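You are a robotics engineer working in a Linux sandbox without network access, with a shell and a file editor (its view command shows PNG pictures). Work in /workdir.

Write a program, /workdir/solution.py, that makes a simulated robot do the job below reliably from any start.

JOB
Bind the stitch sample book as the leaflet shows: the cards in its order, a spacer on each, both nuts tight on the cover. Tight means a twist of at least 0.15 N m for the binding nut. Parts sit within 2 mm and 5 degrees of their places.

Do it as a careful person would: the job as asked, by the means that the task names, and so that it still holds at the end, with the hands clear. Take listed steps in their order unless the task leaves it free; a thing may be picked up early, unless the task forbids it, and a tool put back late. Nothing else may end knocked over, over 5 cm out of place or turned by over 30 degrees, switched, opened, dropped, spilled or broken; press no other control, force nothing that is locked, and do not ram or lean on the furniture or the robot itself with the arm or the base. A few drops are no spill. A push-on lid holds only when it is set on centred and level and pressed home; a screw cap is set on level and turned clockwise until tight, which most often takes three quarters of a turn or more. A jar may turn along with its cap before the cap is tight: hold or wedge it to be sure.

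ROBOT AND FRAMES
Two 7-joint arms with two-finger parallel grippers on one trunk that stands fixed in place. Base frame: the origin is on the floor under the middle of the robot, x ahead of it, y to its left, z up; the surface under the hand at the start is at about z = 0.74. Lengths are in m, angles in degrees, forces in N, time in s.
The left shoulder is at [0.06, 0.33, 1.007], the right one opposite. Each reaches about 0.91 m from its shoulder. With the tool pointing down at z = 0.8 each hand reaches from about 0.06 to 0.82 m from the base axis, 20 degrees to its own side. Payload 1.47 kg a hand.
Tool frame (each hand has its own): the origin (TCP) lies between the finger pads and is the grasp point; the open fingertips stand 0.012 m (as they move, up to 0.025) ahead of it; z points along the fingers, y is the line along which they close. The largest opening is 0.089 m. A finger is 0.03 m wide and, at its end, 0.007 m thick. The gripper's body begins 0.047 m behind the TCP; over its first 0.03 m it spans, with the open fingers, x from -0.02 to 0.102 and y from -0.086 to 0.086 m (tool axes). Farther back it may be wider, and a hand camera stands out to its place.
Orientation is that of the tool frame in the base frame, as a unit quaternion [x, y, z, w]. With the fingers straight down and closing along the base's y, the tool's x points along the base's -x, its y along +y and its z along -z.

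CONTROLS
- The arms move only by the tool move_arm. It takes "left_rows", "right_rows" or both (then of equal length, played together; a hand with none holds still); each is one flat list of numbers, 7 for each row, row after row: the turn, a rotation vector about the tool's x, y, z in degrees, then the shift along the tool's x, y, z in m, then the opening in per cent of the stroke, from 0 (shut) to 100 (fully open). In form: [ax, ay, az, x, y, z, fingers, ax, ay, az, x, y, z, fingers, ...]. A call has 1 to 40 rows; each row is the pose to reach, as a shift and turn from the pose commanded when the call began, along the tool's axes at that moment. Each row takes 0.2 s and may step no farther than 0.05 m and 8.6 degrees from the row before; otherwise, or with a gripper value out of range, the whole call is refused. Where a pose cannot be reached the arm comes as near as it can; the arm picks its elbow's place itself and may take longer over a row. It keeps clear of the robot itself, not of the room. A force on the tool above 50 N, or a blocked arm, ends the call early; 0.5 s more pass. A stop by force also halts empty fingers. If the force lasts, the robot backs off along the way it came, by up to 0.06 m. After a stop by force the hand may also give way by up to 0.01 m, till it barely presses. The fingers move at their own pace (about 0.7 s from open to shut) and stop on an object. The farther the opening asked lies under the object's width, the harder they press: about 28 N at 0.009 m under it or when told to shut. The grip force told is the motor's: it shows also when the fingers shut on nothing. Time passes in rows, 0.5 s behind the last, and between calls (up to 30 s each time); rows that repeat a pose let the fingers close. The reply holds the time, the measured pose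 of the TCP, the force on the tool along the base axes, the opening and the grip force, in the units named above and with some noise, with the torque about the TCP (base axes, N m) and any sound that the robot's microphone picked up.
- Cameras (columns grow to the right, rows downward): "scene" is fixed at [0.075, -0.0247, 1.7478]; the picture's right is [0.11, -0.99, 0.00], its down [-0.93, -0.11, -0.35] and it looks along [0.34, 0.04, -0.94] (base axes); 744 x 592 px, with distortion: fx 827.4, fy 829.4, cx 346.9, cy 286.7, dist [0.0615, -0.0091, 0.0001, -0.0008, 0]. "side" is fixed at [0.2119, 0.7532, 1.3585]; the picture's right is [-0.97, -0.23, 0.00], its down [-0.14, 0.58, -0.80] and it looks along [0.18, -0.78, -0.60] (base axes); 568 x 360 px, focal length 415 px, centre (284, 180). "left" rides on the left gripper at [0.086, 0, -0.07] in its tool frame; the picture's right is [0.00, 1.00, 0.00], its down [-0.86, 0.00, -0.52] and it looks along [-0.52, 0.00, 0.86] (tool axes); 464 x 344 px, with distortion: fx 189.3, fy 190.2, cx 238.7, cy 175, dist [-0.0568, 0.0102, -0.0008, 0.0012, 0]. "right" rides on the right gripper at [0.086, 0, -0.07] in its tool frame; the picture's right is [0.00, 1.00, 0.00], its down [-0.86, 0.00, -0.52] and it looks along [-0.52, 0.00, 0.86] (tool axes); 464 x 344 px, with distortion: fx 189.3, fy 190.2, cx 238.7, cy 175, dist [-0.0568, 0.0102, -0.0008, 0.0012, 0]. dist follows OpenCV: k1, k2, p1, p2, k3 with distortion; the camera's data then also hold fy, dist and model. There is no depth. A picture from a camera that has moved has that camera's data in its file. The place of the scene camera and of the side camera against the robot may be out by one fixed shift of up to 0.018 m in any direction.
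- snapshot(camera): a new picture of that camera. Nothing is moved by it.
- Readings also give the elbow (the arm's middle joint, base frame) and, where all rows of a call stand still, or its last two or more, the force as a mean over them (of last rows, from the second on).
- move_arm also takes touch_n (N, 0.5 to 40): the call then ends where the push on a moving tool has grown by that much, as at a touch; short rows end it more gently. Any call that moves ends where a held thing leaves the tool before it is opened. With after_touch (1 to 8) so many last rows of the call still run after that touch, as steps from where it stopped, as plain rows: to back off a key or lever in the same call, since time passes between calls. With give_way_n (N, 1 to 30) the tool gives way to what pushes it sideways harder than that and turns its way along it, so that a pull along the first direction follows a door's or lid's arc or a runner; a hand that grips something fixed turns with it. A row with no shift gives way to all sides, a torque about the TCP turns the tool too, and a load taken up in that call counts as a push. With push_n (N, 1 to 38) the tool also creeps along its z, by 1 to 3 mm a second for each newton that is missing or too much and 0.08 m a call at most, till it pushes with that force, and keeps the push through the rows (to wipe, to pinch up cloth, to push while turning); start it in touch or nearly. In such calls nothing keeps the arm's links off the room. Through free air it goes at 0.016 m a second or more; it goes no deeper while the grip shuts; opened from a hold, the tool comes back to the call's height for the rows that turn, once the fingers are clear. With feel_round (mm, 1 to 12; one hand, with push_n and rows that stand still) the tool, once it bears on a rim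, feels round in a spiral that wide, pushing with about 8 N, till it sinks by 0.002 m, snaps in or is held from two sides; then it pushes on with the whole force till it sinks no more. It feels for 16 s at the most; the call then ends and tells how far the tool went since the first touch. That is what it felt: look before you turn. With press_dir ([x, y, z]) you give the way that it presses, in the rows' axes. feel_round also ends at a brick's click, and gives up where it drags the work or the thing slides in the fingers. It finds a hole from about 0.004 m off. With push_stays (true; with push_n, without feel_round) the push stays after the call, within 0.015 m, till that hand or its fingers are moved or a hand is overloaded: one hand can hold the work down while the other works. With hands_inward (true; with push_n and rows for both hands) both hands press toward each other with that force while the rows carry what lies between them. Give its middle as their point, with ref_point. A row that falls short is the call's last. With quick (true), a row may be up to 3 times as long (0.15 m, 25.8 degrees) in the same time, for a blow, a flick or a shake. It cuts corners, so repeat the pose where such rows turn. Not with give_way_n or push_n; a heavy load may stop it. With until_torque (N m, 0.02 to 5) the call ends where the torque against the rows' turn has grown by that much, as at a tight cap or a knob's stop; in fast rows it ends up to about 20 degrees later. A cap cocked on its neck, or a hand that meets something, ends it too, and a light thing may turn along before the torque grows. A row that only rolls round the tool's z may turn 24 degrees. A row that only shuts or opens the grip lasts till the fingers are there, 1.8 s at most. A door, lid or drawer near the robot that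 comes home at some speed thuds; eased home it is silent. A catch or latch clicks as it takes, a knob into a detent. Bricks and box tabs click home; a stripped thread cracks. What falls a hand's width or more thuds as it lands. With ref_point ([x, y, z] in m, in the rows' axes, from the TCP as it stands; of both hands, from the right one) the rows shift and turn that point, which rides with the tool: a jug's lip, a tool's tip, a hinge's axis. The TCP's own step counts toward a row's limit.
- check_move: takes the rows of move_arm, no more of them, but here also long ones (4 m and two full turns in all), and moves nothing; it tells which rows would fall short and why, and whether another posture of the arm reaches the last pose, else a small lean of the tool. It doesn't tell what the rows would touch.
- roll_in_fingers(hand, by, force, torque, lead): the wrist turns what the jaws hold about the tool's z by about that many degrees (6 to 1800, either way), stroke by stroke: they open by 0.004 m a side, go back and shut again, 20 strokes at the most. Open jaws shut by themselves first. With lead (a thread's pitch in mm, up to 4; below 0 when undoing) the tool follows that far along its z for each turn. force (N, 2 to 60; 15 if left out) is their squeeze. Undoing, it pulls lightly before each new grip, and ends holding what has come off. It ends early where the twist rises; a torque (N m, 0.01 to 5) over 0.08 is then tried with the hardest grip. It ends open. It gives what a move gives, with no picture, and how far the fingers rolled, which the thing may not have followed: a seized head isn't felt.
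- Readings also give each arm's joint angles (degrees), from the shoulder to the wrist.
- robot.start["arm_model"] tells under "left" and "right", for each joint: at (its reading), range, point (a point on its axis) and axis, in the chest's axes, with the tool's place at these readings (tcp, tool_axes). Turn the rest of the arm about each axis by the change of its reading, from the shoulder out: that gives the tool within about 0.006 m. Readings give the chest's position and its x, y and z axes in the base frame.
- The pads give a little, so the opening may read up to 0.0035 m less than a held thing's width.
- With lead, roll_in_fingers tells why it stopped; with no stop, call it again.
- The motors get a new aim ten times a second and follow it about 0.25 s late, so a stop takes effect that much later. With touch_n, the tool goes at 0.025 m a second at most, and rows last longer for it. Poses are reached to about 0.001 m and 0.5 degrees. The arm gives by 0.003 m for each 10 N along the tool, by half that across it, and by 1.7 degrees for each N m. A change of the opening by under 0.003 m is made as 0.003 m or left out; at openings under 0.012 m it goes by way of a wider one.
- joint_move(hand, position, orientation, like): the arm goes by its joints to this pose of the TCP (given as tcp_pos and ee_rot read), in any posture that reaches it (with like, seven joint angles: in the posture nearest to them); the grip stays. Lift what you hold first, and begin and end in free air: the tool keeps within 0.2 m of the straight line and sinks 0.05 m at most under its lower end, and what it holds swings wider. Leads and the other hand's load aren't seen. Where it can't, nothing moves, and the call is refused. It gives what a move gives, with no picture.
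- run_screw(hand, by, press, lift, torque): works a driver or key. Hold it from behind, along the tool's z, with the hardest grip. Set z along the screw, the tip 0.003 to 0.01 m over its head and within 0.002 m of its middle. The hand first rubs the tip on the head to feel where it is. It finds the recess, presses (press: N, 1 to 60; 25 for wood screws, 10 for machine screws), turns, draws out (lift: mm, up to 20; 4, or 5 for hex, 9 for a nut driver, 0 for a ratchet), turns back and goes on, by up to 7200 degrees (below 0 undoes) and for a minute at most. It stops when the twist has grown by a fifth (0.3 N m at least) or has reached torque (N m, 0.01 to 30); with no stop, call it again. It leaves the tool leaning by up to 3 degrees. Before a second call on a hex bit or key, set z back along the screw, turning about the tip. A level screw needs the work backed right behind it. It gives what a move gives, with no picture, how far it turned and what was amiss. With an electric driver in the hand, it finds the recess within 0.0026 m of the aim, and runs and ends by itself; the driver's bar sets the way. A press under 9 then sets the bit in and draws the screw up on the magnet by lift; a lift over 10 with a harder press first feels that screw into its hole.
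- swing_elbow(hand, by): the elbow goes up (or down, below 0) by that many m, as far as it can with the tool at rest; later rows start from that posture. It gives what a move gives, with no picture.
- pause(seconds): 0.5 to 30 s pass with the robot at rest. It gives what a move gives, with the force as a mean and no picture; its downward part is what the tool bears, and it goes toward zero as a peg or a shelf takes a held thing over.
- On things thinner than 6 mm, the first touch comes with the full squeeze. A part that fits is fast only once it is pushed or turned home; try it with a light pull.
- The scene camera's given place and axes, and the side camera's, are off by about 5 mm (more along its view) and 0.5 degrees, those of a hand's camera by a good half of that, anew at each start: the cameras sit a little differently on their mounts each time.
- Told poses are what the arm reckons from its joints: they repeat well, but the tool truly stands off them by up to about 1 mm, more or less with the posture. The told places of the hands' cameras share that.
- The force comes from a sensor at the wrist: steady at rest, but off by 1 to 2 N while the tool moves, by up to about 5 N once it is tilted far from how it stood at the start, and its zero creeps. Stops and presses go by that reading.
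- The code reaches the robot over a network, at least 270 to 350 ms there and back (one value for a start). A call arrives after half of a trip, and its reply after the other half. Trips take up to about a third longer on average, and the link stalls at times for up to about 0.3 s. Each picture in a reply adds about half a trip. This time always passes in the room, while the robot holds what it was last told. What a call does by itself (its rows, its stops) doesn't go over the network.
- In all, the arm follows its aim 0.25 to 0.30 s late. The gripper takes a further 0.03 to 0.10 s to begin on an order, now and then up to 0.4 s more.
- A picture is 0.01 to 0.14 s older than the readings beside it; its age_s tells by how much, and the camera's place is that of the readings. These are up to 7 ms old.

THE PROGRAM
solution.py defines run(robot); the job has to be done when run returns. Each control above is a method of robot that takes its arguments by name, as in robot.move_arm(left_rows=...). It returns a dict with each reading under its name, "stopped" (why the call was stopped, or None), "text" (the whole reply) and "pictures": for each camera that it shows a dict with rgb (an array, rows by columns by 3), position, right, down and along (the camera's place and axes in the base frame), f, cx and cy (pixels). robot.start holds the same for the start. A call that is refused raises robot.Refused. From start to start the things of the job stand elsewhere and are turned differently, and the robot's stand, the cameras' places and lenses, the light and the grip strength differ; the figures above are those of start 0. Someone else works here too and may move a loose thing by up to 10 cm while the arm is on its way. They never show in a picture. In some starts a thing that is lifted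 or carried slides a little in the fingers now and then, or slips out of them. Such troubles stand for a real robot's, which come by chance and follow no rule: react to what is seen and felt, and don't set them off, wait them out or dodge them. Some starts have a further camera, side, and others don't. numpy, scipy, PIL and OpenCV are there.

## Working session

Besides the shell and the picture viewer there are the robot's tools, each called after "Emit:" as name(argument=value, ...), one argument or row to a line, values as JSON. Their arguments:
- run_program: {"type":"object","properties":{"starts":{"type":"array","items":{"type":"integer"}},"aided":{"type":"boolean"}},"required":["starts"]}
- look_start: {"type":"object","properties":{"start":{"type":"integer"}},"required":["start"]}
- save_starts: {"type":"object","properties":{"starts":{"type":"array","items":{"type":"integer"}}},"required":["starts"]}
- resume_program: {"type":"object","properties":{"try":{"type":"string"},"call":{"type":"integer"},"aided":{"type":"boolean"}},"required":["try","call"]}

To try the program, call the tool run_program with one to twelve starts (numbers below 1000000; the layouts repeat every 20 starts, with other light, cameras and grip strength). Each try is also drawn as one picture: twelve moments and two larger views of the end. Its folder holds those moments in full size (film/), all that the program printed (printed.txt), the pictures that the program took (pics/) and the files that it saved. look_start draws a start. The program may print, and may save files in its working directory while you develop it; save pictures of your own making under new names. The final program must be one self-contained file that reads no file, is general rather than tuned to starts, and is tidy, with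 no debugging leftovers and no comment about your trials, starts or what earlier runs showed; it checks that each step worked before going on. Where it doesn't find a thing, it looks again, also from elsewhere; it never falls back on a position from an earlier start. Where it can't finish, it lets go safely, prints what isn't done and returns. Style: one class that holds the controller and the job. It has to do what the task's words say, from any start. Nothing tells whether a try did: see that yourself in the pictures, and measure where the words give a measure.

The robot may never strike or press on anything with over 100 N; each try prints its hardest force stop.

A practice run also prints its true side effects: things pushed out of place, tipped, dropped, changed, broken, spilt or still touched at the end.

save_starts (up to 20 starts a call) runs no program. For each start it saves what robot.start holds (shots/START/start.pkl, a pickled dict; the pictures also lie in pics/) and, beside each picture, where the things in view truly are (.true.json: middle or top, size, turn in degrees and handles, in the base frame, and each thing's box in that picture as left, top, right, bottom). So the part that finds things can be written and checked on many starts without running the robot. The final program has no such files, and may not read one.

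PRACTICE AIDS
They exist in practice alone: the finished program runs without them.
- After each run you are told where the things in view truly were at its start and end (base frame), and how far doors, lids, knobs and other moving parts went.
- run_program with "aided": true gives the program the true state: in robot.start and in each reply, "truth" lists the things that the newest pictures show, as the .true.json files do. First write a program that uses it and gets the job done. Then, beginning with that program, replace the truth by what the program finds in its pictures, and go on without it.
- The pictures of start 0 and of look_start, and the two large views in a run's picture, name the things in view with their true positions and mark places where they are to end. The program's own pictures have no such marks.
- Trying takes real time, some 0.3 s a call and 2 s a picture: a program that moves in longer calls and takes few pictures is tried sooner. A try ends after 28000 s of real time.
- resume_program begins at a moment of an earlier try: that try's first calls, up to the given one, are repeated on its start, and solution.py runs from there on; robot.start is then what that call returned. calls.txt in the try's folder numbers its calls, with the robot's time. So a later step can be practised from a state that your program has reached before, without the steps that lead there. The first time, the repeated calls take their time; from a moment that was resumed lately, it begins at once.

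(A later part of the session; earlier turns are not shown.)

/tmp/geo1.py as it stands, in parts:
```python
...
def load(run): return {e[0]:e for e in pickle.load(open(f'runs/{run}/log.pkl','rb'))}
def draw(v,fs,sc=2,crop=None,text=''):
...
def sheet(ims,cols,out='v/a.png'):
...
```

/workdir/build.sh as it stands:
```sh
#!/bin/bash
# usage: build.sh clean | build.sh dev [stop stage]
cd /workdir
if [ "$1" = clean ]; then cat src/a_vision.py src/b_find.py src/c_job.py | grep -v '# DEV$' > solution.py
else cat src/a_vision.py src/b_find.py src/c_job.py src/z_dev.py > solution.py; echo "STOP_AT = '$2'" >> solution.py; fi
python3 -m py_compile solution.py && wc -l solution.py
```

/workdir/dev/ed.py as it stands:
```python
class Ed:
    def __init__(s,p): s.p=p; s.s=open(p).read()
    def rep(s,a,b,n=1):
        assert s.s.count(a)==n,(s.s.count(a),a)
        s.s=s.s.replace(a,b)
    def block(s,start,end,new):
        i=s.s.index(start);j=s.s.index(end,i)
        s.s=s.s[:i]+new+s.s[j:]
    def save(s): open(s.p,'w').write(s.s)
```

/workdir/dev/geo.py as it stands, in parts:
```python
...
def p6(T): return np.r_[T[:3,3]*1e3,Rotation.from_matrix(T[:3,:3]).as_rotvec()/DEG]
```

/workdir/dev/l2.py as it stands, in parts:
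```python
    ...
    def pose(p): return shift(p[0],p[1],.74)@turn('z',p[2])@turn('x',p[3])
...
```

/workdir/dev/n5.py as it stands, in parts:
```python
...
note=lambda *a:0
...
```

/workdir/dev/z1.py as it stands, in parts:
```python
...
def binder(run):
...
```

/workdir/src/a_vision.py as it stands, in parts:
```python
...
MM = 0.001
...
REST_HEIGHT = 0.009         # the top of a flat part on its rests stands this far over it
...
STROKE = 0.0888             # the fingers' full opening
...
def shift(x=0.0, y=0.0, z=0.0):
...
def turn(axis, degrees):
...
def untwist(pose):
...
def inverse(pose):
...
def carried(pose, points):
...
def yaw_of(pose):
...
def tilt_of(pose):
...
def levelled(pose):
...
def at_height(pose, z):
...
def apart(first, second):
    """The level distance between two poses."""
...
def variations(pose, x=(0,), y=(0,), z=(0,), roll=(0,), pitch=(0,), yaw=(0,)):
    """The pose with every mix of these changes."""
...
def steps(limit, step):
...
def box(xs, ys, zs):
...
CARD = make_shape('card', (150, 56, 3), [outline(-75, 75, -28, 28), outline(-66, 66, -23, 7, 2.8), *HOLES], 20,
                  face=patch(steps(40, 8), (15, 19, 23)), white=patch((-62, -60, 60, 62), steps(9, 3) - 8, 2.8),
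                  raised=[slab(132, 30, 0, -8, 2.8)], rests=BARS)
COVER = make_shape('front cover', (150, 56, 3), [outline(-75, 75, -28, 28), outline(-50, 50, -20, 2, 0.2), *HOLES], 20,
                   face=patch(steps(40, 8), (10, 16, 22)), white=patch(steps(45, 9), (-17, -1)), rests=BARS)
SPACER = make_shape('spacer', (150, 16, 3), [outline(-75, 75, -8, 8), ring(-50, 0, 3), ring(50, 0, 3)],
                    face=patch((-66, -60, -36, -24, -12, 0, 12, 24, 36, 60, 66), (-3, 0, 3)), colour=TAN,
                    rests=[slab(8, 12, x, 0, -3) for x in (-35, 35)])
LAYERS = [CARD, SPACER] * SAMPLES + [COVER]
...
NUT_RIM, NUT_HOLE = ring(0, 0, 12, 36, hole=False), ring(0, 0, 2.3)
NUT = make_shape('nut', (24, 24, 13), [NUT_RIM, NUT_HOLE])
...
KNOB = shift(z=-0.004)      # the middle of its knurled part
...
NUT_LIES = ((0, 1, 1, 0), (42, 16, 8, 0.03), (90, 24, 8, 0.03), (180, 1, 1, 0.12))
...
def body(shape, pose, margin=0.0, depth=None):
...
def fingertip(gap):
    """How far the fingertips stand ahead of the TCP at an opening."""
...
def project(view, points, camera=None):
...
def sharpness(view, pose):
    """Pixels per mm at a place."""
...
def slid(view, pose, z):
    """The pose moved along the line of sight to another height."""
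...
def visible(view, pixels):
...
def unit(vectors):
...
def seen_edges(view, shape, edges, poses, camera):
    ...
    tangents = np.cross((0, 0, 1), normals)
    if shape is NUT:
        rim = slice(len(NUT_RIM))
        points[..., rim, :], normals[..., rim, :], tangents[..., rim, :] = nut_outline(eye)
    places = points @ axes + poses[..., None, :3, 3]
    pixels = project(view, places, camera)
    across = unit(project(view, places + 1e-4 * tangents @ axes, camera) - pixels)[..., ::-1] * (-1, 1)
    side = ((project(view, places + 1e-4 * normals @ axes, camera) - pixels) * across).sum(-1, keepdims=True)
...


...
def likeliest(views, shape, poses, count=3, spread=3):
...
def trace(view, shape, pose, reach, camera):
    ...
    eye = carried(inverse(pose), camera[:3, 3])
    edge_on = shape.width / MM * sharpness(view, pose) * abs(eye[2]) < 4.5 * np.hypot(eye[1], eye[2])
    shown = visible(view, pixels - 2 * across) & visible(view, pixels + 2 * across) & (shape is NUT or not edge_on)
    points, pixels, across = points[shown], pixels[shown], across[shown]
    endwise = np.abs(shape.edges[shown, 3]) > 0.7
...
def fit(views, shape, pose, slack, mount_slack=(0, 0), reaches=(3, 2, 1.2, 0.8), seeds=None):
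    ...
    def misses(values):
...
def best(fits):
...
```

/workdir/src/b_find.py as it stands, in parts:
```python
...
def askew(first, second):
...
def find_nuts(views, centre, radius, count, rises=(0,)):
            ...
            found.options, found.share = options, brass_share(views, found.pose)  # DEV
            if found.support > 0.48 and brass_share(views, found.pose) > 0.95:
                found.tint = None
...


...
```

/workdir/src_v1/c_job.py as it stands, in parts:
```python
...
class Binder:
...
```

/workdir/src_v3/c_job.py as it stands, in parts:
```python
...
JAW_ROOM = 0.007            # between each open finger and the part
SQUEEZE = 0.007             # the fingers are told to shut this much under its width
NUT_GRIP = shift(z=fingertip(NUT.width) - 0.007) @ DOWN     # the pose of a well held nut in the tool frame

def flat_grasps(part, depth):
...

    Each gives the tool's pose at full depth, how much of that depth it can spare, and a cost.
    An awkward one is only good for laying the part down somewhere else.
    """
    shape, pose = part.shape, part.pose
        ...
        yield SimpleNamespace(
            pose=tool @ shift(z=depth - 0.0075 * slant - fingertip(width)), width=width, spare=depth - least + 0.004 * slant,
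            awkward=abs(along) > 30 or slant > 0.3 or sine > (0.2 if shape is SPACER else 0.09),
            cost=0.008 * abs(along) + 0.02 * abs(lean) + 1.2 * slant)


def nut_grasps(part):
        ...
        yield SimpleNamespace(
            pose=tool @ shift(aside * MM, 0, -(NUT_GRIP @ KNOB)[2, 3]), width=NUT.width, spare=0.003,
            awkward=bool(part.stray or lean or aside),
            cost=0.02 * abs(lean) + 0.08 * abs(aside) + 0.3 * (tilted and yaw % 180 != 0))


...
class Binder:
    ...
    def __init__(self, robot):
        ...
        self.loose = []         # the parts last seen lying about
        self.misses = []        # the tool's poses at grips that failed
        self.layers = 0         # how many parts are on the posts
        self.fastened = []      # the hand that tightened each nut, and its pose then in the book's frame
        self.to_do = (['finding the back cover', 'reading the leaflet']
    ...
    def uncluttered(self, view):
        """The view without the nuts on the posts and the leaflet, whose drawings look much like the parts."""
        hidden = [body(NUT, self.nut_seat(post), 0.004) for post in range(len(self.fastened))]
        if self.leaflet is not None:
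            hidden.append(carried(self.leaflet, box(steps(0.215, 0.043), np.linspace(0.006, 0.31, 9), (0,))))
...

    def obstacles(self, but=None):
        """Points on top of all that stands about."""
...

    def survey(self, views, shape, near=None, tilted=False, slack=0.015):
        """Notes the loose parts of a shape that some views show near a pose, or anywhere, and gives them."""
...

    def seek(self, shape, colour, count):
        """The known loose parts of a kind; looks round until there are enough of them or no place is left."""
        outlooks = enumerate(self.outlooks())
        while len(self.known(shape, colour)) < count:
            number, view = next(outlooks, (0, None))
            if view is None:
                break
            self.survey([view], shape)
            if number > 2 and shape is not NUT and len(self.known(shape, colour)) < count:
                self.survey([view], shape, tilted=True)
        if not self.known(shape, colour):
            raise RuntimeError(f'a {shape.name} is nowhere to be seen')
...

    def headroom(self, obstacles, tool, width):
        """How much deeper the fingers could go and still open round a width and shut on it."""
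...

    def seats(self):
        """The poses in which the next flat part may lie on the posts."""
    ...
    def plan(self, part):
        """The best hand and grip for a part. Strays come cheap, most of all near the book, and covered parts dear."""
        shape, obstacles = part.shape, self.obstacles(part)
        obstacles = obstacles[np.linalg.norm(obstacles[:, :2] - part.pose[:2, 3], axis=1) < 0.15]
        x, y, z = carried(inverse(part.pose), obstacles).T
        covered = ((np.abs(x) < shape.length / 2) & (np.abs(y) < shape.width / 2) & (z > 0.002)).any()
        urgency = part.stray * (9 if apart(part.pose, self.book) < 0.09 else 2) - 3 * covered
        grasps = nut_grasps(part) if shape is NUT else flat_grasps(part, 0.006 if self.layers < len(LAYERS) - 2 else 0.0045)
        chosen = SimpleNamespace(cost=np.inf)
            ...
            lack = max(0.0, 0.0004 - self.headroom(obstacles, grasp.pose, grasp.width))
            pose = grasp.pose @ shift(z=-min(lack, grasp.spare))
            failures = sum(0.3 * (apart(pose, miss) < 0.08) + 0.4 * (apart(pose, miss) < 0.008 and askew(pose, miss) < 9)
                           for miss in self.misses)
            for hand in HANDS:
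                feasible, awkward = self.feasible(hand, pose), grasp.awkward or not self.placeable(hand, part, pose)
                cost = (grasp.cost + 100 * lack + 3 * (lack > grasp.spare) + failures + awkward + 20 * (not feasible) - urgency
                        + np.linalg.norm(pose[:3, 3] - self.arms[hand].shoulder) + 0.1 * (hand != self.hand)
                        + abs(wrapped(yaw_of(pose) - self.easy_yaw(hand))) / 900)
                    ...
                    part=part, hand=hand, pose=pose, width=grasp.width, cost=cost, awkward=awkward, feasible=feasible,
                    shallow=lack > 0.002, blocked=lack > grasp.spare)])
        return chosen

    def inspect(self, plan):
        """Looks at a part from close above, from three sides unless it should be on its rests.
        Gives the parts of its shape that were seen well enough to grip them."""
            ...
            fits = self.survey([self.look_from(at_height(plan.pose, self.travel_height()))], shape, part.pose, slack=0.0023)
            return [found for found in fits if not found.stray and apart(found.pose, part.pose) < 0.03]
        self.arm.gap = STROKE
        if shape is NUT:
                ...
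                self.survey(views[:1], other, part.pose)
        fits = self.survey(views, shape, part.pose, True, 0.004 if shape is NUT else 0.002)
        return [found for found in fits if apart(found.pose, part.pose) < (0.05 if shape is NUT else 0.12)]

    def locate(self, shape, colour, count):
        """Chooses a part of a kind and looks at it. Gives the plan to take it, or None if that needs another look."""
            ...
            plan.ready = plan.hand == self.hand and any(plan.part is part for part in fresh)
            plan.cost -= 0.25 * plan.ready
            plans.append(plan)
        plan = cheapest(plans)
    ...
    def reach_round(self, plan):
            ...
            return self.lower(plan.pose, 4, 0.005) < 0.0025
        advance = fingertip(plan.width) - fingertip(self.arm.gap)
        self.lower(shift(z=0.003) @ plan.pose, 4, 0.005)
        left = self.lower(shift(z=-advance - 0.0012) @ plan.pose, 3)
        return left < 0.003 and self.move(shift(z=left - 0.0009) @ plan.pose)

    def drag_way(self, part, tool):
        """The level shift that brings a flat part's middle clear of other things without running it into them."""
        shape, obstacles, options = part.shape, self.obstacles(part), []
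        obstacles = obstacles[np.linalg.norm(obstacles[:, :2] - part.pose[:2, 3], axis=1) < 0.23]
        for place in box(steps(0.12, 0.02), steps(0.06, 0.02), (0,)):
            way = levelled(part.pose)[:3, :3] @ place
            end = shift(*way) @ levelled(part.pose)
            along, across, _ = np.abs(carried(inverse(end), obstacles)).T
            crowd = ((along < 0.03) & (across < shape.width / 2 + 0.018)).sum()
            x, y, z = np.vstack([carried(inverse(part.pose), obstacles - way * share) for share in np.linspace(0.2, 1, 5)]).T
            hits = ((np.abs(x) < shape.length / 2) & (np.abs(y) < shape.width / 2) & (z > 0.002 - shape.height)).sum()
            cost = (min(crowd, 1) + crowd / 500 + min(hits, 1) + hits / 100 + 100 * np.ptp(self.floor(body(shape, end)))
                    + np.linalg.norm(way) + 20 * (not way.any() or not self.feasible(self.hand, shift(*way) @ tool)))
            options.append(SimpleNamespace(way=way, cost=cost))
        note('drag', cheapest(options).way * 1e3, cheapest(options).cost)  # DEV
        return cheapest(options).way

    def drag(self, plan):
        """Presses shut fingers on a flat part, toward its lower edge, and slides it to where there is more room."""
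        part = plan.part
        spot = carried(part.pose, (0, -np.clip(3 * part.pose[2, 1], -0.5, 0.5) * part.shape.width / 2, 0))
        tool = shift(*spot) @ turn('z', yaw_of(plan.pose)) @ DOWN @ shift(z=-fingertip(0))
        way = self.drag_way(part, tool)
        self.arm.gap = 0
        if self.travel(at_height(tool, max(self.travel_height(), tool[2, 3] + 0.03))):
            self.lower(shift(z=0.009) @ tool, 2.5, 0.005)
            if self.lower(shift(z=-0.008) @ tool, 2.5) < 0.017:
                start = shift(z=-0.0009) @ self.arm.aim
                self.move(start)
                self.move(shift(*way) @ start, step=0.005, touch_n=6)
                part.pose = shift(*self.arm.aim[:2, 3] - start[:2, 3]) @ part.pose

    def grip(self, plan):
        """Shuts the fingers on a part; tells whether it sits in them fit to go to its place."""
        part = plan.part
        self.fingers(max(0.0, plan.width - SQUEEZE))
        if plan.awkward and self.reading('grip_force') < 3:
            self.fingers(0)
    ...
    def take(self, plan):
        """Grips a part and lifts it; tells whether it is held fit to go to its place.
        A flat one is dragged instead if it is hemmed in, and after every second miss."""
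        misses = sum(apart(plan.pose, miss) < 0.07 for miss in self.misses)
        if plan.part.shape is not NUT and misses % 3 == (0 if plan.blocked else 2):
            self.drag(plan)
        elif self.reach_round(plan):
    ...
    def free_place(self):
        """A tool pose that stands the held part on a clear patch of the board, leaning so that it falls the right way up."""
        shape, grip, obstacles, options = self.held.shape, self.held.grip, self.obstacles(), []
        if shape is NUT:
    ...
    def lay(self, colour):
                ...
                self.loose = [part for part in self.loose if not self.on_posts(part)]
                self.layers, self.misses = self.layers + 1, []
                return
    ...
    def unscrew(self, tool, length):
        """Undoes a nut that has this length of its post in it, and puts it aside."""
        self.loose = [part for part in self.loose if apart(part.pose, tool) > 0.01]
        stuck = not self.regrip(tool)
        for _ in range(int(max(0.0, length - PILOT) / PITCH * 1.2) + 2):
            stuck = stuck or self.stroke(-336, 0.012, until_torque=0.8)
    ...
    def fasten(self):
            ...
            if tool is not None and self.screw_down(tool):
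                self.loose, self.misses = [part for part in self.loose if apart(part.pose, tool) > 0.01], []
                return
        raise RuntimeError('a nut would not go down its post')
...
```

```bash
cd /workdir && cat dev/geo.py && cat dev/pp.py && cat dev/t1.sh dev/tr.sh && grep -n "PIC 8[6-9]\|PIC 9[0-4]" -A3 runs/018_start8/trace.txt | cut -c1-220 | head -60
```

```text
import sys,pickle,time
exec(''.join(open('src/'+n).read() for n in('a_vision.py','b_find.py','c_job.py','z_dev.py')))
print=real_print
sys.path.insert(0,'dev')
from truth import *
np.set_printoptions(precision=2,suppress=True,linewidth=150)
def tool_of(r,h): return frame(Rotation.from_quat(r[h+'_ee_rot']).as_matrix(),r[h+'_tcp_pos'])
def hv(e,X=np.eye(4)):
    t,c,r,last=e;v=make_view(r['pictures'][c]);v.camera=v.camera@X
    v.tool=tool_of(last,c);return without(v,*gripper_bodies(v.tool,last[c+'_finger_gap']))
def sv(s,c):
    r=start(s);v=make_view(r['pictures'][c])
    return without(v,*gripper_bodies(tool_of(r,c),r[c+'_finger_gap'])) if c in('left','right') else v
def load(run): return {e[0]:e for e in pickle.load(open(f'runs/{run}/log.pkl','rb'))}
def draw(v,fs,sc=2,crop=None,text=''):
    im=v.rgb.copy();im=255*(im/255)**.75;im[v.free==0]=im[v.free==0]*.7+(25,0,25)
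    im=cv2.resize(np.clip(im,0,255).astype(np.uint8)[...,::-1],None,fx=sc,fy=sc,interpolation=cv2.INTER_CUBIC)
    for f in fs:
        px=seen_edges(v,f.shape,f.shape.edges,f.pose,v.camera)[1]
        for p in px: cv2.circle(im,tuple(np.round((p+.5)*sc-.5).astype(int)),0 if sc<2 else 1,(0,0,255),-1)
        if hasattr(f,'support'): cv2.putText(im,'%.2f'%f.support,tuple((px.mean(0)*sc).astype(int)),0,.45,(0,255,255),1)
    if crop: im=im[int(crop[2]*sc):int(crop[3]*sc),int(crop[0]*sc):int(crop[1]*sc)]
    im=np.ascontiguousarray(im);cv2.putText(im,text,(3,14),0,.5,(0,255,0),1)
    return im
def sheet(ims,cols,out='v/a.png'):
    H=max(i.shape[0] for i in ims);W=max(i.shape[1] for i in ims)
    ims=[cv2.copyMakeBorder(i,0,H-i.shape[0],0,W-i.shape[1],0) for i in ims]
    while len(ims)%cols: ims.append(np.zeros_like(ims[0]))
    cv2.imwrite(out,np.vstack([np.hstack(ims[j:j+cols]) for j in range(0,len(ims),cols)]))
def p6(T): return np.r_[T[:3,3]*1e3,Rotation.from_matrix(T[:3,:3]).as_rotvec()/DEG]
# usage: pp.py cols scale run:id ...   (id may be negative: from the end)
exec(open('dev/geo.py').read())
cols,sc=int(sys.argv[1]),float(sys.argv[2]);ims=[];cache={}
for a in sys.argv[3:]:
    run,i=a.split(':');L=cache.setdefault(run,None) or load(run);cache[run]=L;i=int(i)%len(L)
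    t,c,r,last=L[i];v=make_view(r['pictures'][c]);v.free[:]=1
    ims.append(draw(v,[],sc*464/v.rgb.shape[1],None,f'{run} {i} {c}')[:int(sc*280)])
sheet(ims,cols)
#!/bin/bash
# summary of a trace from the nth DROPPING on: run n lines width
awk -v n=${2:-1} '/DROPPING/{c++} c>=n' runs/$1/trace.txt | awk '/ PIC /{p=$3} !/^   #/{ if ($0 ~ /^survey/) {if ($3==1 || $4==1) next; last="p" p " " $0; next}; if ($0 ~ /^(jig|INJ|UNW|weight|hole|stroke|held)/) next; if ($0 ~ /^plan/) {sub(/ \[.*/,""); print $0 " <" last; last=""} else print} /left the tool/{print "   LOST"}' | sed 's/True/T/g; s/False/F/g; s/right/r/; s/left /l /; s/survey //; s/\(\.[0-9]\)[0-9]\([] ]\)/\1\2/g; s/-\?0\.0\([] ]\)/0\1/g' | cut -c1-${4:-150} | head -${3:-60}
#!/bin/bash
# usage: tr.sh run from-pattern lines [width]
sed -n "/$2/,\$p" runs/$1/trace.txt | sed -n "$3p" | sed "s/stopped in row/row/; s/(left hand)://; s/(right hand)://; s/; the commanded pose is now the measured one//; s/the torque grew by the amount asked/TORQUE/; s/ w[0-9]* / /; s/{'touch_n': \([0-9.]*\)}/t\1/; s/{'until_torque': \([0-9.]*\)}/q\1/; s/  */ /g" | cut -c1-${4:-190}
652:   #470 PIC 86 left
653-survey card 1 ()
654-survey nut 3 ((0.72 [630.9 107.6 760.8 | -0.05 -0.02 0.00] 0))
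655-plan (left True False 0.4046  [0.0 0.0 17.9 | -0.00 0.00 -90.00])
--
659:   #474 PIC 87 left
660-hole 9.572978
661-nut [-1.1 -0.0 0.0 | 0.00 -0.00 -0.00]
662-   #475 t1047 w1782 l n6 (0.6311 0.1074 0.8356) y-90 j64 e[0.2 -0.3 0.6 | 0.00 0.13 -0.00] F(-0.1 0.4 -0.6) Tz0.01 g24.2/17    
--
666:   #477 PIC 88 left
667-nut False
668-   #478 t1051 w1786 l n2 (0.5927 0.0964 0.8437) y-90 j61 e[-0.2 -0.2 0.4 | -0.06 0.06 -0.06] F(0 0.2 -0.2) Tz0.00 g37.8/0    
669-   #479 t1053 w1788 l n3 (0.592 0.1325 0.8495) y-90 j65 e[-0.3 0.5 -0.3 | 0.16 -0.32 0.16] F(-0.1 0.2 0.2) Tz-0.01 g88.9/0    
670:   #480 PIC 89 left
671-   #481 t1055 w1791 l n4 (0.6375 0.1677 0.8494) y-90 j70 e[-0.5 -0.0 -0.2 | -0.16 -0.00 -0.08] F(0.1 0.5 -0.3) Tz0.00 g88.9/0    
672:   #482 PIC 90 left
673-   #483 t1057 w1794 l n5 (0.5475 0.1673 0.8494) y-90 j68 e[-0.1 -0.0 -0.2 | -0.16 -0.00 -0.08] F(0.1 0.3 -0.2) Tz0.00 g88.9/0    
674:   #484 PIC 91 left
675-survey card 1 ()
676-survey nut 3 ()
677-plan None
678:   #485 PIC 92 scene
679-survey nut 1 ((0.85 [621.8 -72.8 759.2 | 0.02 0.01 0.00] 0))
680-   #486 t1063 w1804 l n8 (0.6219 -0.0369 0.8495) y-90 j51 e[0.1 -0.1 -0.3 | -0.16 -0.00 -0.08] F(0 0.2 0.1) Tz0.00 g88.9/0    
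681:   #487 PIC 93 left
682-   #488 t1065 w1807 l n4 (0.667 -0.0009 0.849) y-90 j56 e[-0.9 -0.2 0.2 | -0.16 -0.00 -0.08] F(0 0.3 0) Tz0.00 g88.9/0    
683:   #489 PIC 94 left
684-   #490 t1067 w1810 l n5 (0.5765 -0.002 0.849) y-90 j51 e[0.2 0.3 0.2 | 0.16 0.00 0.00] F(-0.1 0.2 0) Tz0.00 g88.9/0    
685-   #491 PIC 95 left
686-survey card 1 ()
```

```bash
cd /workdir && cat > dev/n9.py <<'E'
exec(open('dev/z1.py').read().split("if __name__")[0])
run=sys.argv[1]; ids=[int(x) for x in sys.argv[2].split(',')]; place=np.array([float(x) for x in sys.argv[3].split(',')])
b=binder(run);L=load(run);views=[]
for i in ids:
    t,c,r,last=L[i];b.readings=last;b.hand=c;b.book=b.arm.book
    views.append(b.view_of(c,r['pictures'][c]))
brass=[brass_only(v) for v in views]
centre=(*place[:2],b.book[2,3]+.006);rises=range(-9,43,3)
ims=[];allf=[]
for view in brass:
    for spot in brass_spots(view,centre,.13,4):
        middles = np.concatenate([variations(slid(view, spot, centre[2] + rise * MM), steps(3, 1.5), steps(3, 1.5)) for rise in rises])
        middles = likeliest(brass, NUT, middles @ inverse(KNOB), 40) @ KNOB
        options=[]
        for tilt, ways, sway, handicap in NUT_LIES:
            guesses = np.concatenate([middles @ turn('z', way * 360 / ways) @ turn('x', tilt) @ inverse(KNOB) for way in range(ways)])
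            found = best(fit(views, NUT, guess, (2, 2, 2, 1, sway, 0), reaches=(2, 1.5, 1, 0.8)) for guess in likeliest(brass, NUT, guesses, 3, 1))
            found.support-=handicap;options.append(found)
        f=best(options);allf.append(f)
        print(p6(spot)[:2],[(round(o.support,2),round(brass_share(views,o.pose),2)) for o in options],p6(f.pose@KNOB)[:3],round(tilt_of(f.pose)))
near=[f for f in allf if np.linalg.norm(f.pose[:2,3]-place[:2])<.03]
for v,bv in zip(views,brass):
    px=project(v,np.array(place));crop=(max(0,px[0]-45),px[0]+45,max(0,px[1]-45),px[1]+45)
    ims+= [draw(v,near[:1],4,crop),draw(bv,[],4,crop)]
sheet(ims[::2]+ims[1::2],3)
E
python3 dev/n9.py 018_start8 89,90,91 0.591,0.095,0.757
```

```text
[588.   93.5] [(0.22, np.float32(0.58)), (0.24, np.float32(0.56)), (0.39, np.float32(1.0)), (0.08, np.float32(0.57))] [588.92  92.2  758.47] 90
[588.   93.5] [(0.21, np.float32(0.58)), (0.26, np.float32(0.66)), (0.34, np.float32(1.0)), (0.12, np.float32(0.57))] [588.37  92.88 755.43] 90
[591.   93.5] [(0.2, np.float32(0.55)), (0.26, np.float32(0.54)), (0.34, np.float32(1.0)), (0.12, np.float32(0.54))] [588.65  92.47 756.86] 90
```

View /workdir/v/a.png

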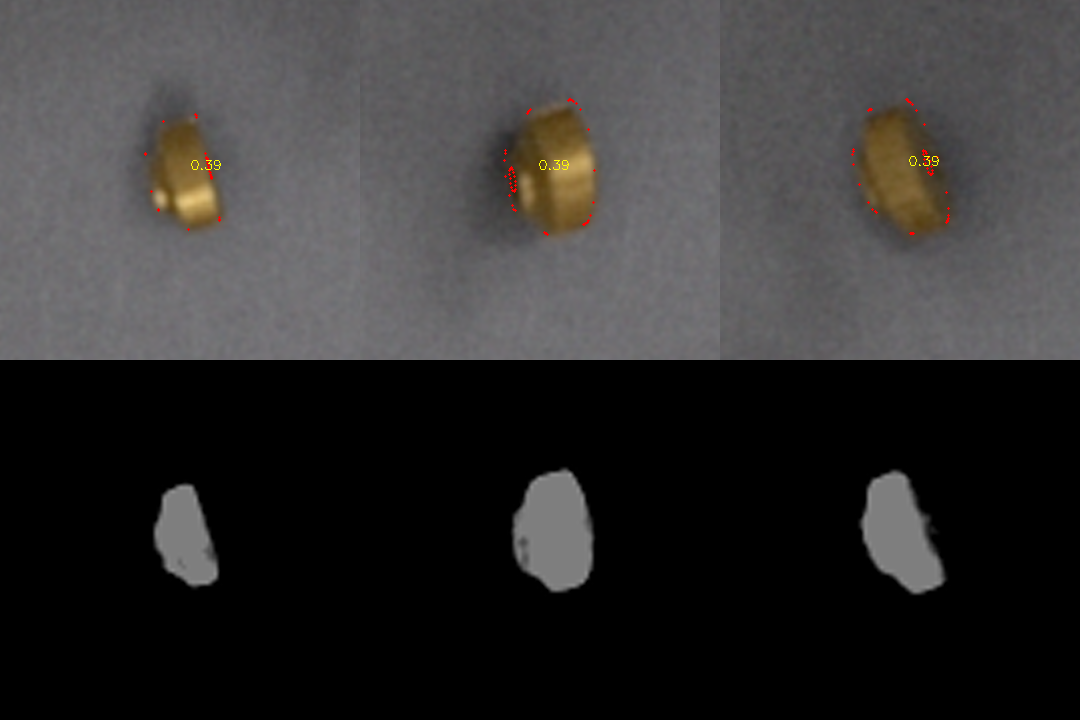

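```bash
cd /workdir && ls dev exp && ls runs | tr '\n' ' ' && cat dev/truth.py && cat dev/resume.py && cat exp/g2.py
```

```text
dev:
a_vision_old.py
ba0.py
bench.py
bench2.py
bench_make.py
c1.py
c2.py
c3.py
c4.py
c5.py
c9.py
cal0.pkl
crop.py
drops.py
dump.py
ed.py
f1.py
f2.py
f3.py
g1.py
g2.py
geo.py
j1.py
j2.py
l1.py
l2.py
logsheet.py
mont.py
n1.py
n2.py
n3.py
n4.py
n5.py
n9.py
o1.py
o2.py
pics.py
pl.py
pp.py
probe_lib.py
q1.py
q2.py
q3.py
q4.py
resume.py
s1.py
s2.py
sheet.py
t1.sh
tr.sh
truth.py
vis.py
z1.py

exp:
d1.py
e1.py
e2.py
e3.py
g1.py
g2.py
p1.py
002_start0 003_start0 004_start0 005_start0 006_start0 007_start0 007_start13 007_start14 008_start0 008_start14 008_start17 008_start2 009_start0 009_start2 009_start3 009_start5 009_start8 010_start0 011_start0 012_start1 012_start10 012_start11 012_start12 012_start16 012_start18 012_start4 012_start6 012_start7 012_start9 013_start0 014_start0 014_start14 014_start17 014_start18 014_start2 014_start3 014_start5 014_start9 015_start0 015_start17 016_start0 016_start17 017_start1 017_start11 017_start12 017_start13 017_start15 017_start17 017_start18 017_start19 017_start4 017_start6 017_start7 017_start9 018_start0 018_start1 018_start10 018_start12 018_start17 018_start18 018_start2 018_start4 018_start6 018_start8 019_start4 020_start0 021_start0 021_start4 021_start6 022_start0 022_start4 import json,glob,pickle,numpy as np
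def truth(s):
    out={}
    for f in sorted(glob.glob(f'shots/{s}/pics/*.true.json')):
        d=json.load(open(f));L=d if isinstance(d,list) else d.get('things',d)
        for t in L: out[(t['name'],tuple(t['centre']))]=t
    return list(out.values())
def start(s): return pickle.load(open(f'shots/{s}/start.pkl','rb'))
# usage: resume.py run stage expfile  -> builds solution.py that restores the binder's state and runs experiment(b)
import sys,base64,subprocess,zlib
run,stage,exp=sys.argv[1:4]
subprocess.run(['./build.sh','dev',''])
blob=base64.b64encode(zlib.compress(open(f'runs/{run}/state_{stage}.pkl','rb').read())).decode()
n=[l.split()[-1] for l in open(f'runs/{run}/trace.txt') if l.startswith('STAGE '+stage)][0]
open('solution.py','a').write(f'''
import base64, zlib
def make(robot):
    b = Binder.__new__(Binder)
    vars(b).update(pickle.loads(zlib.decompress(base64.b64decode("{blob}"))))
    b.robot = robot
    for part in b.loose:
        part.shape = next(s for s in (CARD, COVER, SPACER, NUT) if s.name == part.shape.name)
    CALLS[0] = {n}
    return SimpleNamespace(run=lambda: experiment(b))
'''+open(exp).read())
print('resume at call',n,len(blob))

def trials(b, shape, configs):
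    w = shape.width
    b.layers = 1 if shape is SPACER else 0
    plan = None
    while plan is None:
        plan = b.locate(shape, None, 1)
    assert b.take(plan)
    goal = b.free_place()
    part = goal @ b.held.grip
    b.put_aside()
    level = shift(*part[:2, 3], b.book[2, 3]) @ turn('z', yaw_of(goal)) @ DOWN
    sign = 1
    for press, squeeze, off, lean in configs:
        mine = level @ shift(y=sign * off * MM) @ turn('z', sign * off / 2)
        top = shift(z=0.015 * abs(np.sin(lean * DEG))) @ mine @ turn('y', lean) @ shift(z=-fingertip(w))
        b.arm.gap = w + 0.014
        b.move(shift(z=0.006) @ top)
        left = b.lower(shift(z=-0.007) @ top, 3)
        z0 = b.reading('tcp_pos')[2]
        adv = fingertip(w) - fingertip(w + 0.014)
        b.move(shift(z=left - 0.007 - press * MM + adv) @ top)
        f0 = b.reading('wrist_force')[2]; z1 = b.reading('tcp_pos')[2]
        b.fingers(max(0, w - squeeze * MM))
        s = 'z%.1f->%.1f F%.1f | z%.1f F%.1f g%.1f/%.0f' % (z0 * 1e3, z1 * 1e3, f0, b.reading('tcp_pos')[2] * 1e3, b.reading('wrist_force')[2], b.reading('finger_gap') * 1e3, b.reading('grip_force'))
        res = 'rode'
        if b.reading('grip_force') > 2 and b.reading('finger_gap') > w - 0.003:
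            level, sign = mine, -sign
            b.move(shift(z=0.025) @ top, step=0.015)
            res = 'ok' if b.reading('finger_gap') > w - 0.003 else 'lost'
            if res == 'ok':
                b.move(shift(z=-0.002) @ top, step=0.015)
        b.fingers(w + 0.014)
        print('TRIAL', shape.name[0], press, squeeze, off, lean, res, s)
    b.rise()

def stage(name, b):
    configs = list(itertools.product((0.3, 1.5), (12,), (1, 2.5), (0, 6, 14)))
    trials(b, SPACER, configs * 3)
    raise RuntimeError('dev stop')
```

```bash
cd /workdir && cp -r src src_v4 && cat > /tmp/e1.py <<'E'
import sys; sys.path.insert(0,'dev')
from ed import Ed
e=Ed('src/a_vision.py')
e.rep('''    edge_on = shape.width / MM * sharpness(view, pose) * abs(eye[2]) < 4.5 * np.hypot(eye[1], eye[2])
    shown = visible(view, pixels - 2 * across) & visible(view, pixels + 2 * across) & (shape is NUT or not edge_on)
''','''    if shape is NUT:
        edge_on = (np.arange(len(points)) >= len(NUT_RIM)) & (abs(unit(eye)[2]) < 0.5)
    else:
        edge_on = shape.width / MM * sharpness(view, pose) * abs(eye[2]) < 4.5 * np.hypot(eye[1], eye[2])
    shown = visible(view, pixels - 2 * across) & visible(view, pixels + 2 * across) & ~edge_on
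''')
e.save()
e=Ed('src/c_job.py')
e.rep('''SQUEEZE = 0.007             # the fingers are told to shut this much under its width
''','''PUSH = 0.06                 # how far the fingers go to push a part out of a corner
''')
e.rep('''            pose=tool @ shift(z=depth - 0.0075 * slant - fingertip(width)), width=width, spare=depth - least + 0.004 * slant,
''','''            pose=tool @ shift(z=depth - 0.0075 * slant - fingertip(width)), width=width,
            spare=depth - least + 0.004 * slant, square=slant < 0.08,
''')
e.rep('''    Each gives the tool's pose at full depth, how much of that depth it can spare, and a cost.
    An awkward one''','''    Each gives the tool's pose at full depth, how much of that depth it can spare, and a cost.
    One that is square to the part holds poorly unless it is deep: only a corner of the pads gets low enough.
    An awkward one''')
e.rep('''width=NUT.width, spare=0.003,
            awkward=''','''width=NUT.width, spare=0.003,
            square=False, awkward=''')
e.rep('''        self.misses = []        # the tool's poses at grips that failed
''','''        self.misses = []        # the tool's poses at grips that failed
        self.phantoms = []      # sightings that a close look did not bear out
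''')
e.rep('''        hidden = [body(NUT, self.nut_seat(post), 0.004) for post in range(len(self.fastened))]
''','''        margin = 0.001 + 0.022 * np.linalg.norm(view.camera[:3, 3] - self.book[:3, 3])
        hidden = [body(NUT, self.nut_seat(post), margin) for post in range(len(self.fastened))]
''')
e.block('''    def obstacles(self, but=None):''','''    def survey(''','''    def obstacles(self, near, radius, but=None):
        """Points on top of all that stands within a radius of a pose."""
        things = [(self.book, self.fixtures), (self.leaflet, LEAFLET_FOOT)]
        things += [(self.seat(layer), LAYERS[layer].top) for layer in range(self.layers)[-2:]]
        things += [(self.nut_seat(post), NUT.top) for post in range(len(self.fastened))]
        things += [(part.pose, part.shape.top) for part in self.loose if part is not but]
        points = np.vstack([carried(*thing) for thing in things])
        return points[np.linalg.norm(points[:, :2] - near[:2, 3], axis=1) < radius]

    def settle(self, part, slack):
        """Calls a part a stray unless it lies as parts are laid out. That, or the floor under it, tells its height."""
        shape, level = part.shape, levelled(part.pose)
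        floor = self.floor(carried(level, 1.1 * NUT_RIM[:, :3]) if shape is NUT else body(shape, level))
        lying = floor.max() + shape.height
        if shape is NUT:
            neat, height = np.ptp(floor) == 0 and part.pose[2, 2] > 0, lying
        else:
            square = abs((yaw_of(level) - yaw_of(self.book) + 45) % 90 - 45) < 4
            neat, height = square and apart(level, self.book) > 0.11, self.book[2, 3] + REST_HEIGHT
        part.stray = not (neat and tilt_of(part.pose) < 3 and abs(level[2, 3] - height) < slack)
        if not part.stray:
            part.pose = at_height(level, height)
        elif shape is not NUT and tilt_of(part.pose) < 6 and level[2, 3] < lying + 0.0018 and part.pose[2, 2] > 0:
            part.pose = at_height(level, np.clip(level[2, 3], floor.min() + shape.height, lying) if np.ptp(floor) else lying)

''')
e.rep('''    def seek(self, shape, colour, count):
        """The known loose parts of a kind; looks round until there are enough of them or no place is left."""
        outlooks = enumerate(self.outlooks())
        while len(self.known(shape, colour)) < count:
            number, view = next(outlooks, (0, None))
            if view is None:
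                break
            self.survey([view], shape)
            if number > 2 and shape is not NUT and len(self.known(shape, colour)) < count:
                self.survey([view], shape, tilted=True)
''','''    def doubts(self, part):
        return sum(other.shape is part.shape and apart(other.pose, part.pose) < 0.02 for other in self.phantoms)

    def seek(self, shape, colour, count):
        """The known loose parts of a kind; looks round until there are enough of them or no place is left."""
        def short():
            return sum(not self.doubts(part) for part in self.known(shape, colour)) < count

        for number, view in enumerate(self.outlooks() if short() else ()):
            self.survey([view], shape)
            if number > 2 and shape is not NUT and short():
                self.survey([view], shape, tilted=True)
            if not short():
                break
''')
e.block('''    def headroom(''','''    def seats(''','''    def headroom(self, obstacles, tool, width, room=JAW_ROOM):
        """How much deeper the fingers could go, standing open by some room round a width and shutting on it."""
        x, y, z = carried(inverse(tool), obstacles).T
        outside = np.abs(y) - width / 2 - room
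        setback = np.interp(outside, (0.0085, 0.009, 0.016, 0.03), (0, 0.018, 0.03, 0.06))
        near = (np.abs(x) < 0.017) & (outside > -room - 0.001) & (outside < 0.05)
        span = width / 2 + room + 0.007
        tips = carried(tool, box((-0.015, 0.015), (-span, span), (fingertip(width),)))
        return min((z + setback - fingertip(width))[near].min(initial=1), (tips[:, 2] - self.floor(tips)).min())

''')
e.rep('''        shape, obstacles = part.shape, self.obstacles(part)
        obstacles = obstacles[np.linalg.norm(obstacles[:, :2] - part.pose[:2, 3], axis=1) < 0.15]
''','''        shape, obstacles = part.shape, self.obstacles(part.pose, 0.15, part)
''')
e.rep('''        urgency = part.stray * (9 if apart(part.pose, self.book) < 0.09 else 2) - 3 * covered
''','''        urgency = part.stray * (15 if apart(part.pose, self.book) < 0.09 else 2) - 3 * covered - 8 * self.doubts(part)
''')
e.rep('''            pose = grasp.pose @ shift(z=-min(lack, grasp.spare))
            failures = sum(0.3 * (apart(pose, miss) < 0.08) + 0.4 * (apart(pose, miss) < 0.008 and askew(pose, miss) < 9)
                           for miss in self.misses)
''','''            pose, shallow, blocked = grasp.pose @ shift(z=-min(lack, grasp.spare)), lack > 0.0005, lack > grasp.spare
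            risk = 100 * lack + 3 * blocked + 0.4 * (shallow and grasp.square) + sum(
                0.3 * (apart(pose, miss) < 0.08) + 0.4 * (apart(pose, miss) < 0.008 and askew(pose, miss) < 9)
                for miss in self.misses)
''')
e.rep('''                cost = (grasp.cost + 100 * lack + 3 * (lack > grasp.spare) + failures + awkward + 20 * (not feasible) - urgency
''','''                cost = (grasp.cost + risk + awkward + 20 * (not feasible) - urgency
''')
e.rep('''shallow=lack > 0.002, blocked=lack > grasp.spare)])''','''shallow=shallow, blocked=blocked)])''')
e.rep('''        """Looks at a part from close above, from three sides unless it should be on its rests.''',
      '''        """Looks at a part from close above, and from three sides unless that shows it on its rests.''')
e.rep('''            return [found for found in fits if not found.stray and apart(found.pose, part.pose) < 0.03]
''','''            fits = [found for found in fits if not found.stray and apart(found.pose, part.pose) < 0.03]
            if fits:
                return fits
''')
e.rep('''        fits = self.survey(views, shape, part.pose, True, 0.004 if shape is NUT else 0.002)
''','''        fits = self.survey(views, shape, part.pose, True, 0.004 if shape is NUT else 0.002)
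        if not any(self.suits(found, shape, part.tint) and apart(found.pose, part.pose) < 0.04 for found in fits):
            self.phantoms.append(part)
''')
e.rep('''            plan.cost -= 0.25 * plan.ready
''','''            plan.cost -= plan.ready * (0.25 + 8 * self.doubts(plan.part))
''')
e.block('''        advance = fingertip(plan.width)''','''    def grip(''','''        advance = fingertip(plan.width) - fingertip(self.arm.gap)
        self.lower(shift(z=0.003) @ plan.pose, 4, 0.005)
        left = self.lower(shift(z=-advance - 0.003) @ plan.pose, 3)
        return left < 0.0048 and self.move(shift(z=left - 0.0033 if left > 0.0008 else 0) @ plan.pose)

    def lanes(self, part):
        """Ways to push a flat part along its length with shut fingers: where they set out, their way, and a cost."""
        shape, obstacles, yaw = part.shape, self.obstacles(part.pose, 0.22, part), yaw_of(part.pose)
        for sense, across, half in itertools.product((1, -1), steps(shape.width / 2, shape.width / 4), (0, 180)):
            way = carried(turn('z', yaw), (sense * PUSH, 0, 0))
            behind = carried(part.pose, (-sense * shape.length / 2, across, 0)) - 0.02 * unit(way)
            tool = shift(*behind) @ turn('z', yaw + half) @ DOWN @ shift(z=-fingertip(0))
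            depth = min(0.005, *(self.headroom(obstacles, shift(*way * share) @ tool, 0, 0) for share in np.linspace(0, 1, 4)))
            x, y, z = carried(inverse(part.pose @ shift(sense * (shape.length + PUSH) / 2)), obstacles).T
            hits = (np.abs(x) < PUSH / 2) & (np.abs(y) < shape.width / 2) & (z > 0.001 - shape.height)
            crowd = (np.abs(x - sense * 0.01) < 0.018) & (np.abs(y) < shape.width / 2 + 0.016) & (z > -shape.height)
            tried = sum(apart(tool, miss) < 0.03 for miss in self.misses)
            cost = (400 * max(0.0, 0.003 - depth) + 2 * (depth < 0.001) + hits.any() + crowd.any() + crowd.sum() / 500
                    + 5 * abs(across) + 0.6 * tried + abs(self.wrist_at(self.hand, tool)) / 1500
                    + 20 * (not all(self.feasible(self.hand, pose) for pose in (tool, shift(*way) @ tool))))
            yield SimpleNamespace(pose=tool @ shift(z=max(depth, 0.001)), way=way, cost=cost)

    def push(self, part):
        """Pushes a flat part along its length until its far end lies free."""
        lane = cheapest(self.lanes(part))
        note('push', lane.way * 1e3, lane.cost, untwist(inverse(part.pose) @ lane.pose @ shift(z=fingertip(0)) @ DOWN))  # DEV
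        self.misses.append(lane.pose)
        self.arm.gap = 0
        if self.travel(at_height(lane.pose, max(self.travel_height(), lane.pose[2, 3] + 0.03))):
            self.lower(shift(z=0.006) @ lane.pose, 3, 0.005)
            left = self.lower(shift(z=-0.002) @ lane.pose, 2.5)
            start = shift(z=left - 0.0013) @ lane.pose
            if left < 0.005 and self.move(start):
                self.move(shift(*lane.way) @ start, step=0.005, touch_n=3)
                part.pose = shift(*self.arm.aim[:2, 3] - start[:2, 3]) @ part.pose

''')
e.rep('''        self.fingers(max(0.0, plan.width - SQUEEZE))
''','''        self.fingers(max(0.0, plan.width - (0.012 if plan.shallow else 0.007)))
''')
e.rep('''        A flat one is dragged instead if it is hemmed in, and after every second miss."""''',
      '''        A flat one is pushed along instead if it is hemmed in, or has been missed twice."""''')
e.rep('''misses % 3 == (0 if plan.blocked else 2):
            self.drag(plan)''','''plan.blocked != (misses % 3 == 2):
            self.push(plan.part)''')
e.rep('''self.held.shape, self.held.grip, self.obstacles(), []''','''self.held.shape, self.held.grip, self.obstacles(self.book, 0.5), []''')
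e.rep('''                self.layers, self.misses = self.layers + 1, []''','''                self.layers, self.misses, self.phantoms = self.layers + 1, [], []''')
e.rep('''                self.loose, self.misses = [part for part in self.loose if apart(part.pose, tool) > 0.01], []
''','''                self.loose = [part for part in self.loose if apart(part.pose, tool) > 0.01]
                self.misses, self.phantoms = [], []
''')
e.save()
E
python3 /tmp/e1.py && ./build.sh dev '' && python3 dev/n9.py 018_start8 89,90,91 0.591,0.095,0.757; cat dev/n5.py | head -40
```

```text
1848 solution.py
[588.   93.5] [(0.22, np.float32(0.58)), (0.25, np.float32(0.65)), (0.44, np.float32(1.0)), (0.08, np.float32(0.57))] [588.44  93.01 754.66] 90
[588.   93.5] [(0.21, np.float32(0.58)), (0.29, np.float32(0.66)), (0.44, np.float32(1.0)), (0.12, np.float32(0.57))] [588.44  93.01 754.66] 90
[591.   93.5] [(0.2, np.float32(0.55)), (0.26, np.float32(0.54)), (0.44, np.float32(1.0)), (0.12, np.float32(0.54))] [588.44  93.01 754.66] 90
exec(open('/workdir/dev/geo.py').read());exec(open('dev/drops.py').read())
note=lambda *a:0
for run,ids in (('009_start0',(56,57,62,63)),('009_start2',(74,75,85,88,93,96)),('009_start8',(56,57,64,65))):
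    L=load(run);S=pickle.load(open(f'runs/{run}/state_ready.pkl','rb'))
    for i in ids:
        A=S['arms'][L[i][1]];v=hv(L[i],A.mount)
        t2=v.camera@inverse(A.mount)@inverse(A.camera)
        pose=t2@shift(z=fingertip(0.024)-0.007)@DOWN
        f=find_hole(v,pose)
        print(run,i,L[i][1],p6(inverse(pose)@f)[:2],p6(inverse(v.tool)@t2))
p=L[i][2]['pictures']['left'];print({k:v for k,v in p.items() if k!='rgb'},L[i][3]['left_ee_rot'],L[i][3]['left_tcp_pos']);print(p6(A.camera))
```

```bash
cd /workdir && cat > /tmp/e2.py <<'E'
import sys; sys.path.insert(0,'dev')
from ed import Ed
e=Ed('src/b_find.py')
e.rep("found.support > 0.48 and","found.support > (0.48 if len(views) == 1 else 0.36) and")
e.save()
e=Ed('src/c_job.py')
e.block('''    def inspect(self, plan):''','''    def locate(''','''    def glance(self, plan):
        """Looks at a flat part from close above, and gives it if it lies on its rests there."""
        part = plan.part
        self.arm.gap = part.shape.width + 0.02
        fits = self.survey([self.look_from(at_height(plan.pose, self.travel_height()))], part.shape, part.pose, slack=0.0023)
        return [found for found in fits if not found.stray and apart(found.pose, part.pose) < 0.03]

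    def study(self, plan):
        """Looks at a part from three sides, and gives those of its shape that lie near enough to be seen well."""
        part, shape = plan.part, plan.part.shape
        self.arm.gap = STROKE
        if shape is NUT:
            height, yaw, places = 0.1, self.easy_yaw(self.hand), ((-36, 0), (-71, -45), (-71, 45))
        else:
            height, yaw, places = 0.125, yaw_of(plan.pose), ((20, 0), (-30, -60), (-30, 60))
        hover = shift(*part.pose[:2, 3], self.book[2, 3] + height) @ turn('z', yaw) @ DOWN
        views = [self.look_from(hover @ shift(x * MM, y * MM)) for x, y in places]
        for other in (CARD, COVER, SPACER, NUT):
            if other is not shape and self.known(other):
                self.survey(views[:1], other, part.pose)
        fits = self.survey(views, shape, part.pose, True, 0.004 if shape is NUT else 0.002)
        return [found for found in fits if apart(found.pose, part.pose) < (0.05 if shape is NUT else 0.12)]

    def inspect(self, plan):
        """Gives the parts that a close look at a planned grip shows well enough to grip them."""
        part = plan.part
        self.forget(part)
        fits = [] if part.shape is NUT or part.stray else self.glance(plan)
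        fits = fits or self.study(plan)
        self.phantoms = [seen for seen in [*self.phantoms, part] if not any(
            self.suits(found, seen.shape, seen.tint) and apart(found.pose, seen.pose) < 0.04 for found in fits)]
        return fits

''')
e.rep('''            plan.cost -= plan.ready * (0.25 + 8 * self.doubts(plan.part))
''','''            plan.cost -= 0.25 * plan.ready
''')
e.save()
E
python3 /tmp/e2.py && ./build.sh dev '' && grep -n "PIC 14[6-9]\|PIC 15[0-9]\|^survey card\|^plan\|^drag" runs/018_start12/trace.txt | awk -F: '$1>0' | tail -60 | cut -c1-170
```

```text
1855 solution.py
865:survey card 1 ()
869:plan (left True True -6.081 S [28.3 -1.2 23.8 | -15.82 4.39 -179.00])
870:drag [  2.62 -99.97   0.  ] 0.1
883:survey card 1 ((0.83 [574.2 9.4 766.9 | 0.17 -0.05 -89.41] 0))
887:plan (left True True -5.567 A [-60.2 -0.8 20.1 | -9.48 -3.22 179.61])
905:survey card 1 ()
909:plan (right True True -1.328  [-25.4 -0.0 19.5 | 0.00 -3.87 -0.00])
916:   #637 PIC 146 right
921:   #640 PIC 147 right
933:   #650 PIC 148 left
934:survey card 1 ((0.96 [497.7 294.9 760.3 | 0.37 -0.17 -90.02] 0) (0.96 [398.3 294.9 759.2 | 0.10 -0.10 -89.96] 0))
935:plan (left True False 0.1619  [0.0 -0.0 15.6 | -0.00 -0.00 0.00])
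943:   #656 PIC 149 left
948:   #660 PIC 150 left
950:   #662 PIC 151 left
952:   #664 PIC 152 left
956:survey card 3 ((0.83 [542.4 39.6 767.8 | 30.07 -29.79 -85.84] 38) (0.69 [574.0 9.6 767.0 | 2.86 -2.89 -89.46] 4))
957:plan (left True True -2.021 ASB [-0.0 3.1 2.4 | -38.28 -0.01 0.00])
958:drag [ -0.9 100.    0. ] 1.156
966:   #672 PIC 153 left
968:   #674 PIC 154 left
970:   #676 PIC 155 left
974:survey card 3 ((0.81 [498.1 294.2 760.1 | 0.06 0.21 -89.95] 0))
975:plan None
976:   #677 PIC 156 scene
977:survey card 1 ((0.76 [577.9 1.2 768.0 | -0.06 -0.17 -90.52] 0) (0.75 [500.4 288.4 762.9 | 0.16 0.15 -89.75] 0))
979:   #679 PIC 157 left
980:survey card 1 ((0.99 [498.4 294.6 760.9 | 0.19 0.18 -89.92] 0))
983:   #682 PIC 158 right
984:survey card 1 ()
986:   #684 PIC 159 scene
987:survey card 1 ((0.98 [500.5 287.6 765.3 | 0.30 0.26 -89.80] 0) (0.78 [577.9 1.3 768.3 | -0.07 -0.20 -90.50] 0))
988:survey card 1 ((0.98 [500.4 288.0 762.4 | 4.11 -0.80 -89.95] 4) (0.9 [546.9 37.6 774.6 | 30.55 -33.57 -86.05] 41) (0.81 [577.7 2.2 777.6 | 3.13 -2.24 -90.48] 3))
998:survey card 3 ((0.84 [542.3 47.5 767.0 | 29.87 -30.09 -87.00] 38) (0.67 [573.4 12.1 767.2 | 3.64 -3.26 -90.56] 4))
999:plan (left False True -2.888 ASB [-58.0 3.1 2.5 | -38.24 -0.08 0.03])
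1010:survey card 3 ((0.91 [542.7 46.1 767.0 | 29.71 -29.75 -87.20] 38) (0.64 [574.0 10.3 767.2 | 3.22 -3.54 -90.65] 4))
1011:plan (left True True -3.228 ASB [-58.0 3.2 2.6 | -37.90 -0.22 0.08])
1030:survey card 3 ((0.82 [575.3 10.4 767.5 | 2.77 -2.96 -90.15] 4))
1031:plan None
1033:survey card 1 ((0.98 [501.6 287.7 765.5 | 0.28 0.26 -89.86] 0) (0.85 [579.3 1.2 768.3 | -0.10 -0.18 -90.05] 0))
1036:survey card 1 ((0.99 [499.4 295.1 761.0 | 0.07 0.04 -90.05] 0))
1040:survey card 1 ()
1043:survey card 1 ((0.98 [501.6 287.7 765.5 | 0.30 0.27 -89.87] 0) (0.97 [579.2 1.6 769.7 | -0.14 -0.19 -90.00] 0))
1044:survey card 1 ((0.98 [501.8 287.3 767.7 | 2.60 -1.63 -89.92] 3) (0.98 [578.9 2.4 782.8 | 7.58 -3.26 -89.90] 7))
1047:survey card 1 ((0.91 [574.6 11.8 766.1 | 0.08 -0.18 -90.16] 0))
1048:survey card 1 ((0.93 [574.7 11.7 767.4 | 3.25 -2.48 -90.21] 4))
1051:survey card 1 ()
1052:survey card 1 ((0.82 [559.7 12.1 765.9 | 0.63 0.67 89.83] 1) (0.79 [575.5 12.0 767.0 | 3.29 -3.07 -89.96] 4))
1055:survey card 1 ()
1056:survey card 1 ()
1059:survey card 1 ()
1060:survey card 1 ()
1064:survey card 1 ((0.9 [575.4 11.3 766.6 | 0.04 -0.16 -90.06] 0))
1065:survey card 1 ((0.95 [575.5 11.3 767.6 | 1.70 -2.71 -90.01] 3))
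1068:survey card 1 ((0.87 [499.4 295.9 760.0 | 0.21 0.08 -90.00] 0))
1069:survey card 1 ((0.78 [503.1 304.4 752.6 | 3.77 -2.53 -89.69] 4) (0.75 [575.6 11.0 767.3 | 3.75 -2.95 -89.99] 4) (0.68 [558.5 12.0 767.2 | 2.11 4.10 88.58] 4))
1072:survey card 1 ((0.94 [499.4 295.6 759.9 | 0.16 -0.13 -90.09] 0))
1073:survey card 1 ((0.95 [499.5 295.6 759.8 | 0.53 -0.38 -90.06] 1))
1076:survey card 1 ((0.94 [499.6 295.4 760.0 | -0.13 0.03 -89.86] 0))
1077:survey card 1 ((0.95 [499.5 295.4 759.8 | -0.35 0.42 -89.90] 0))
```

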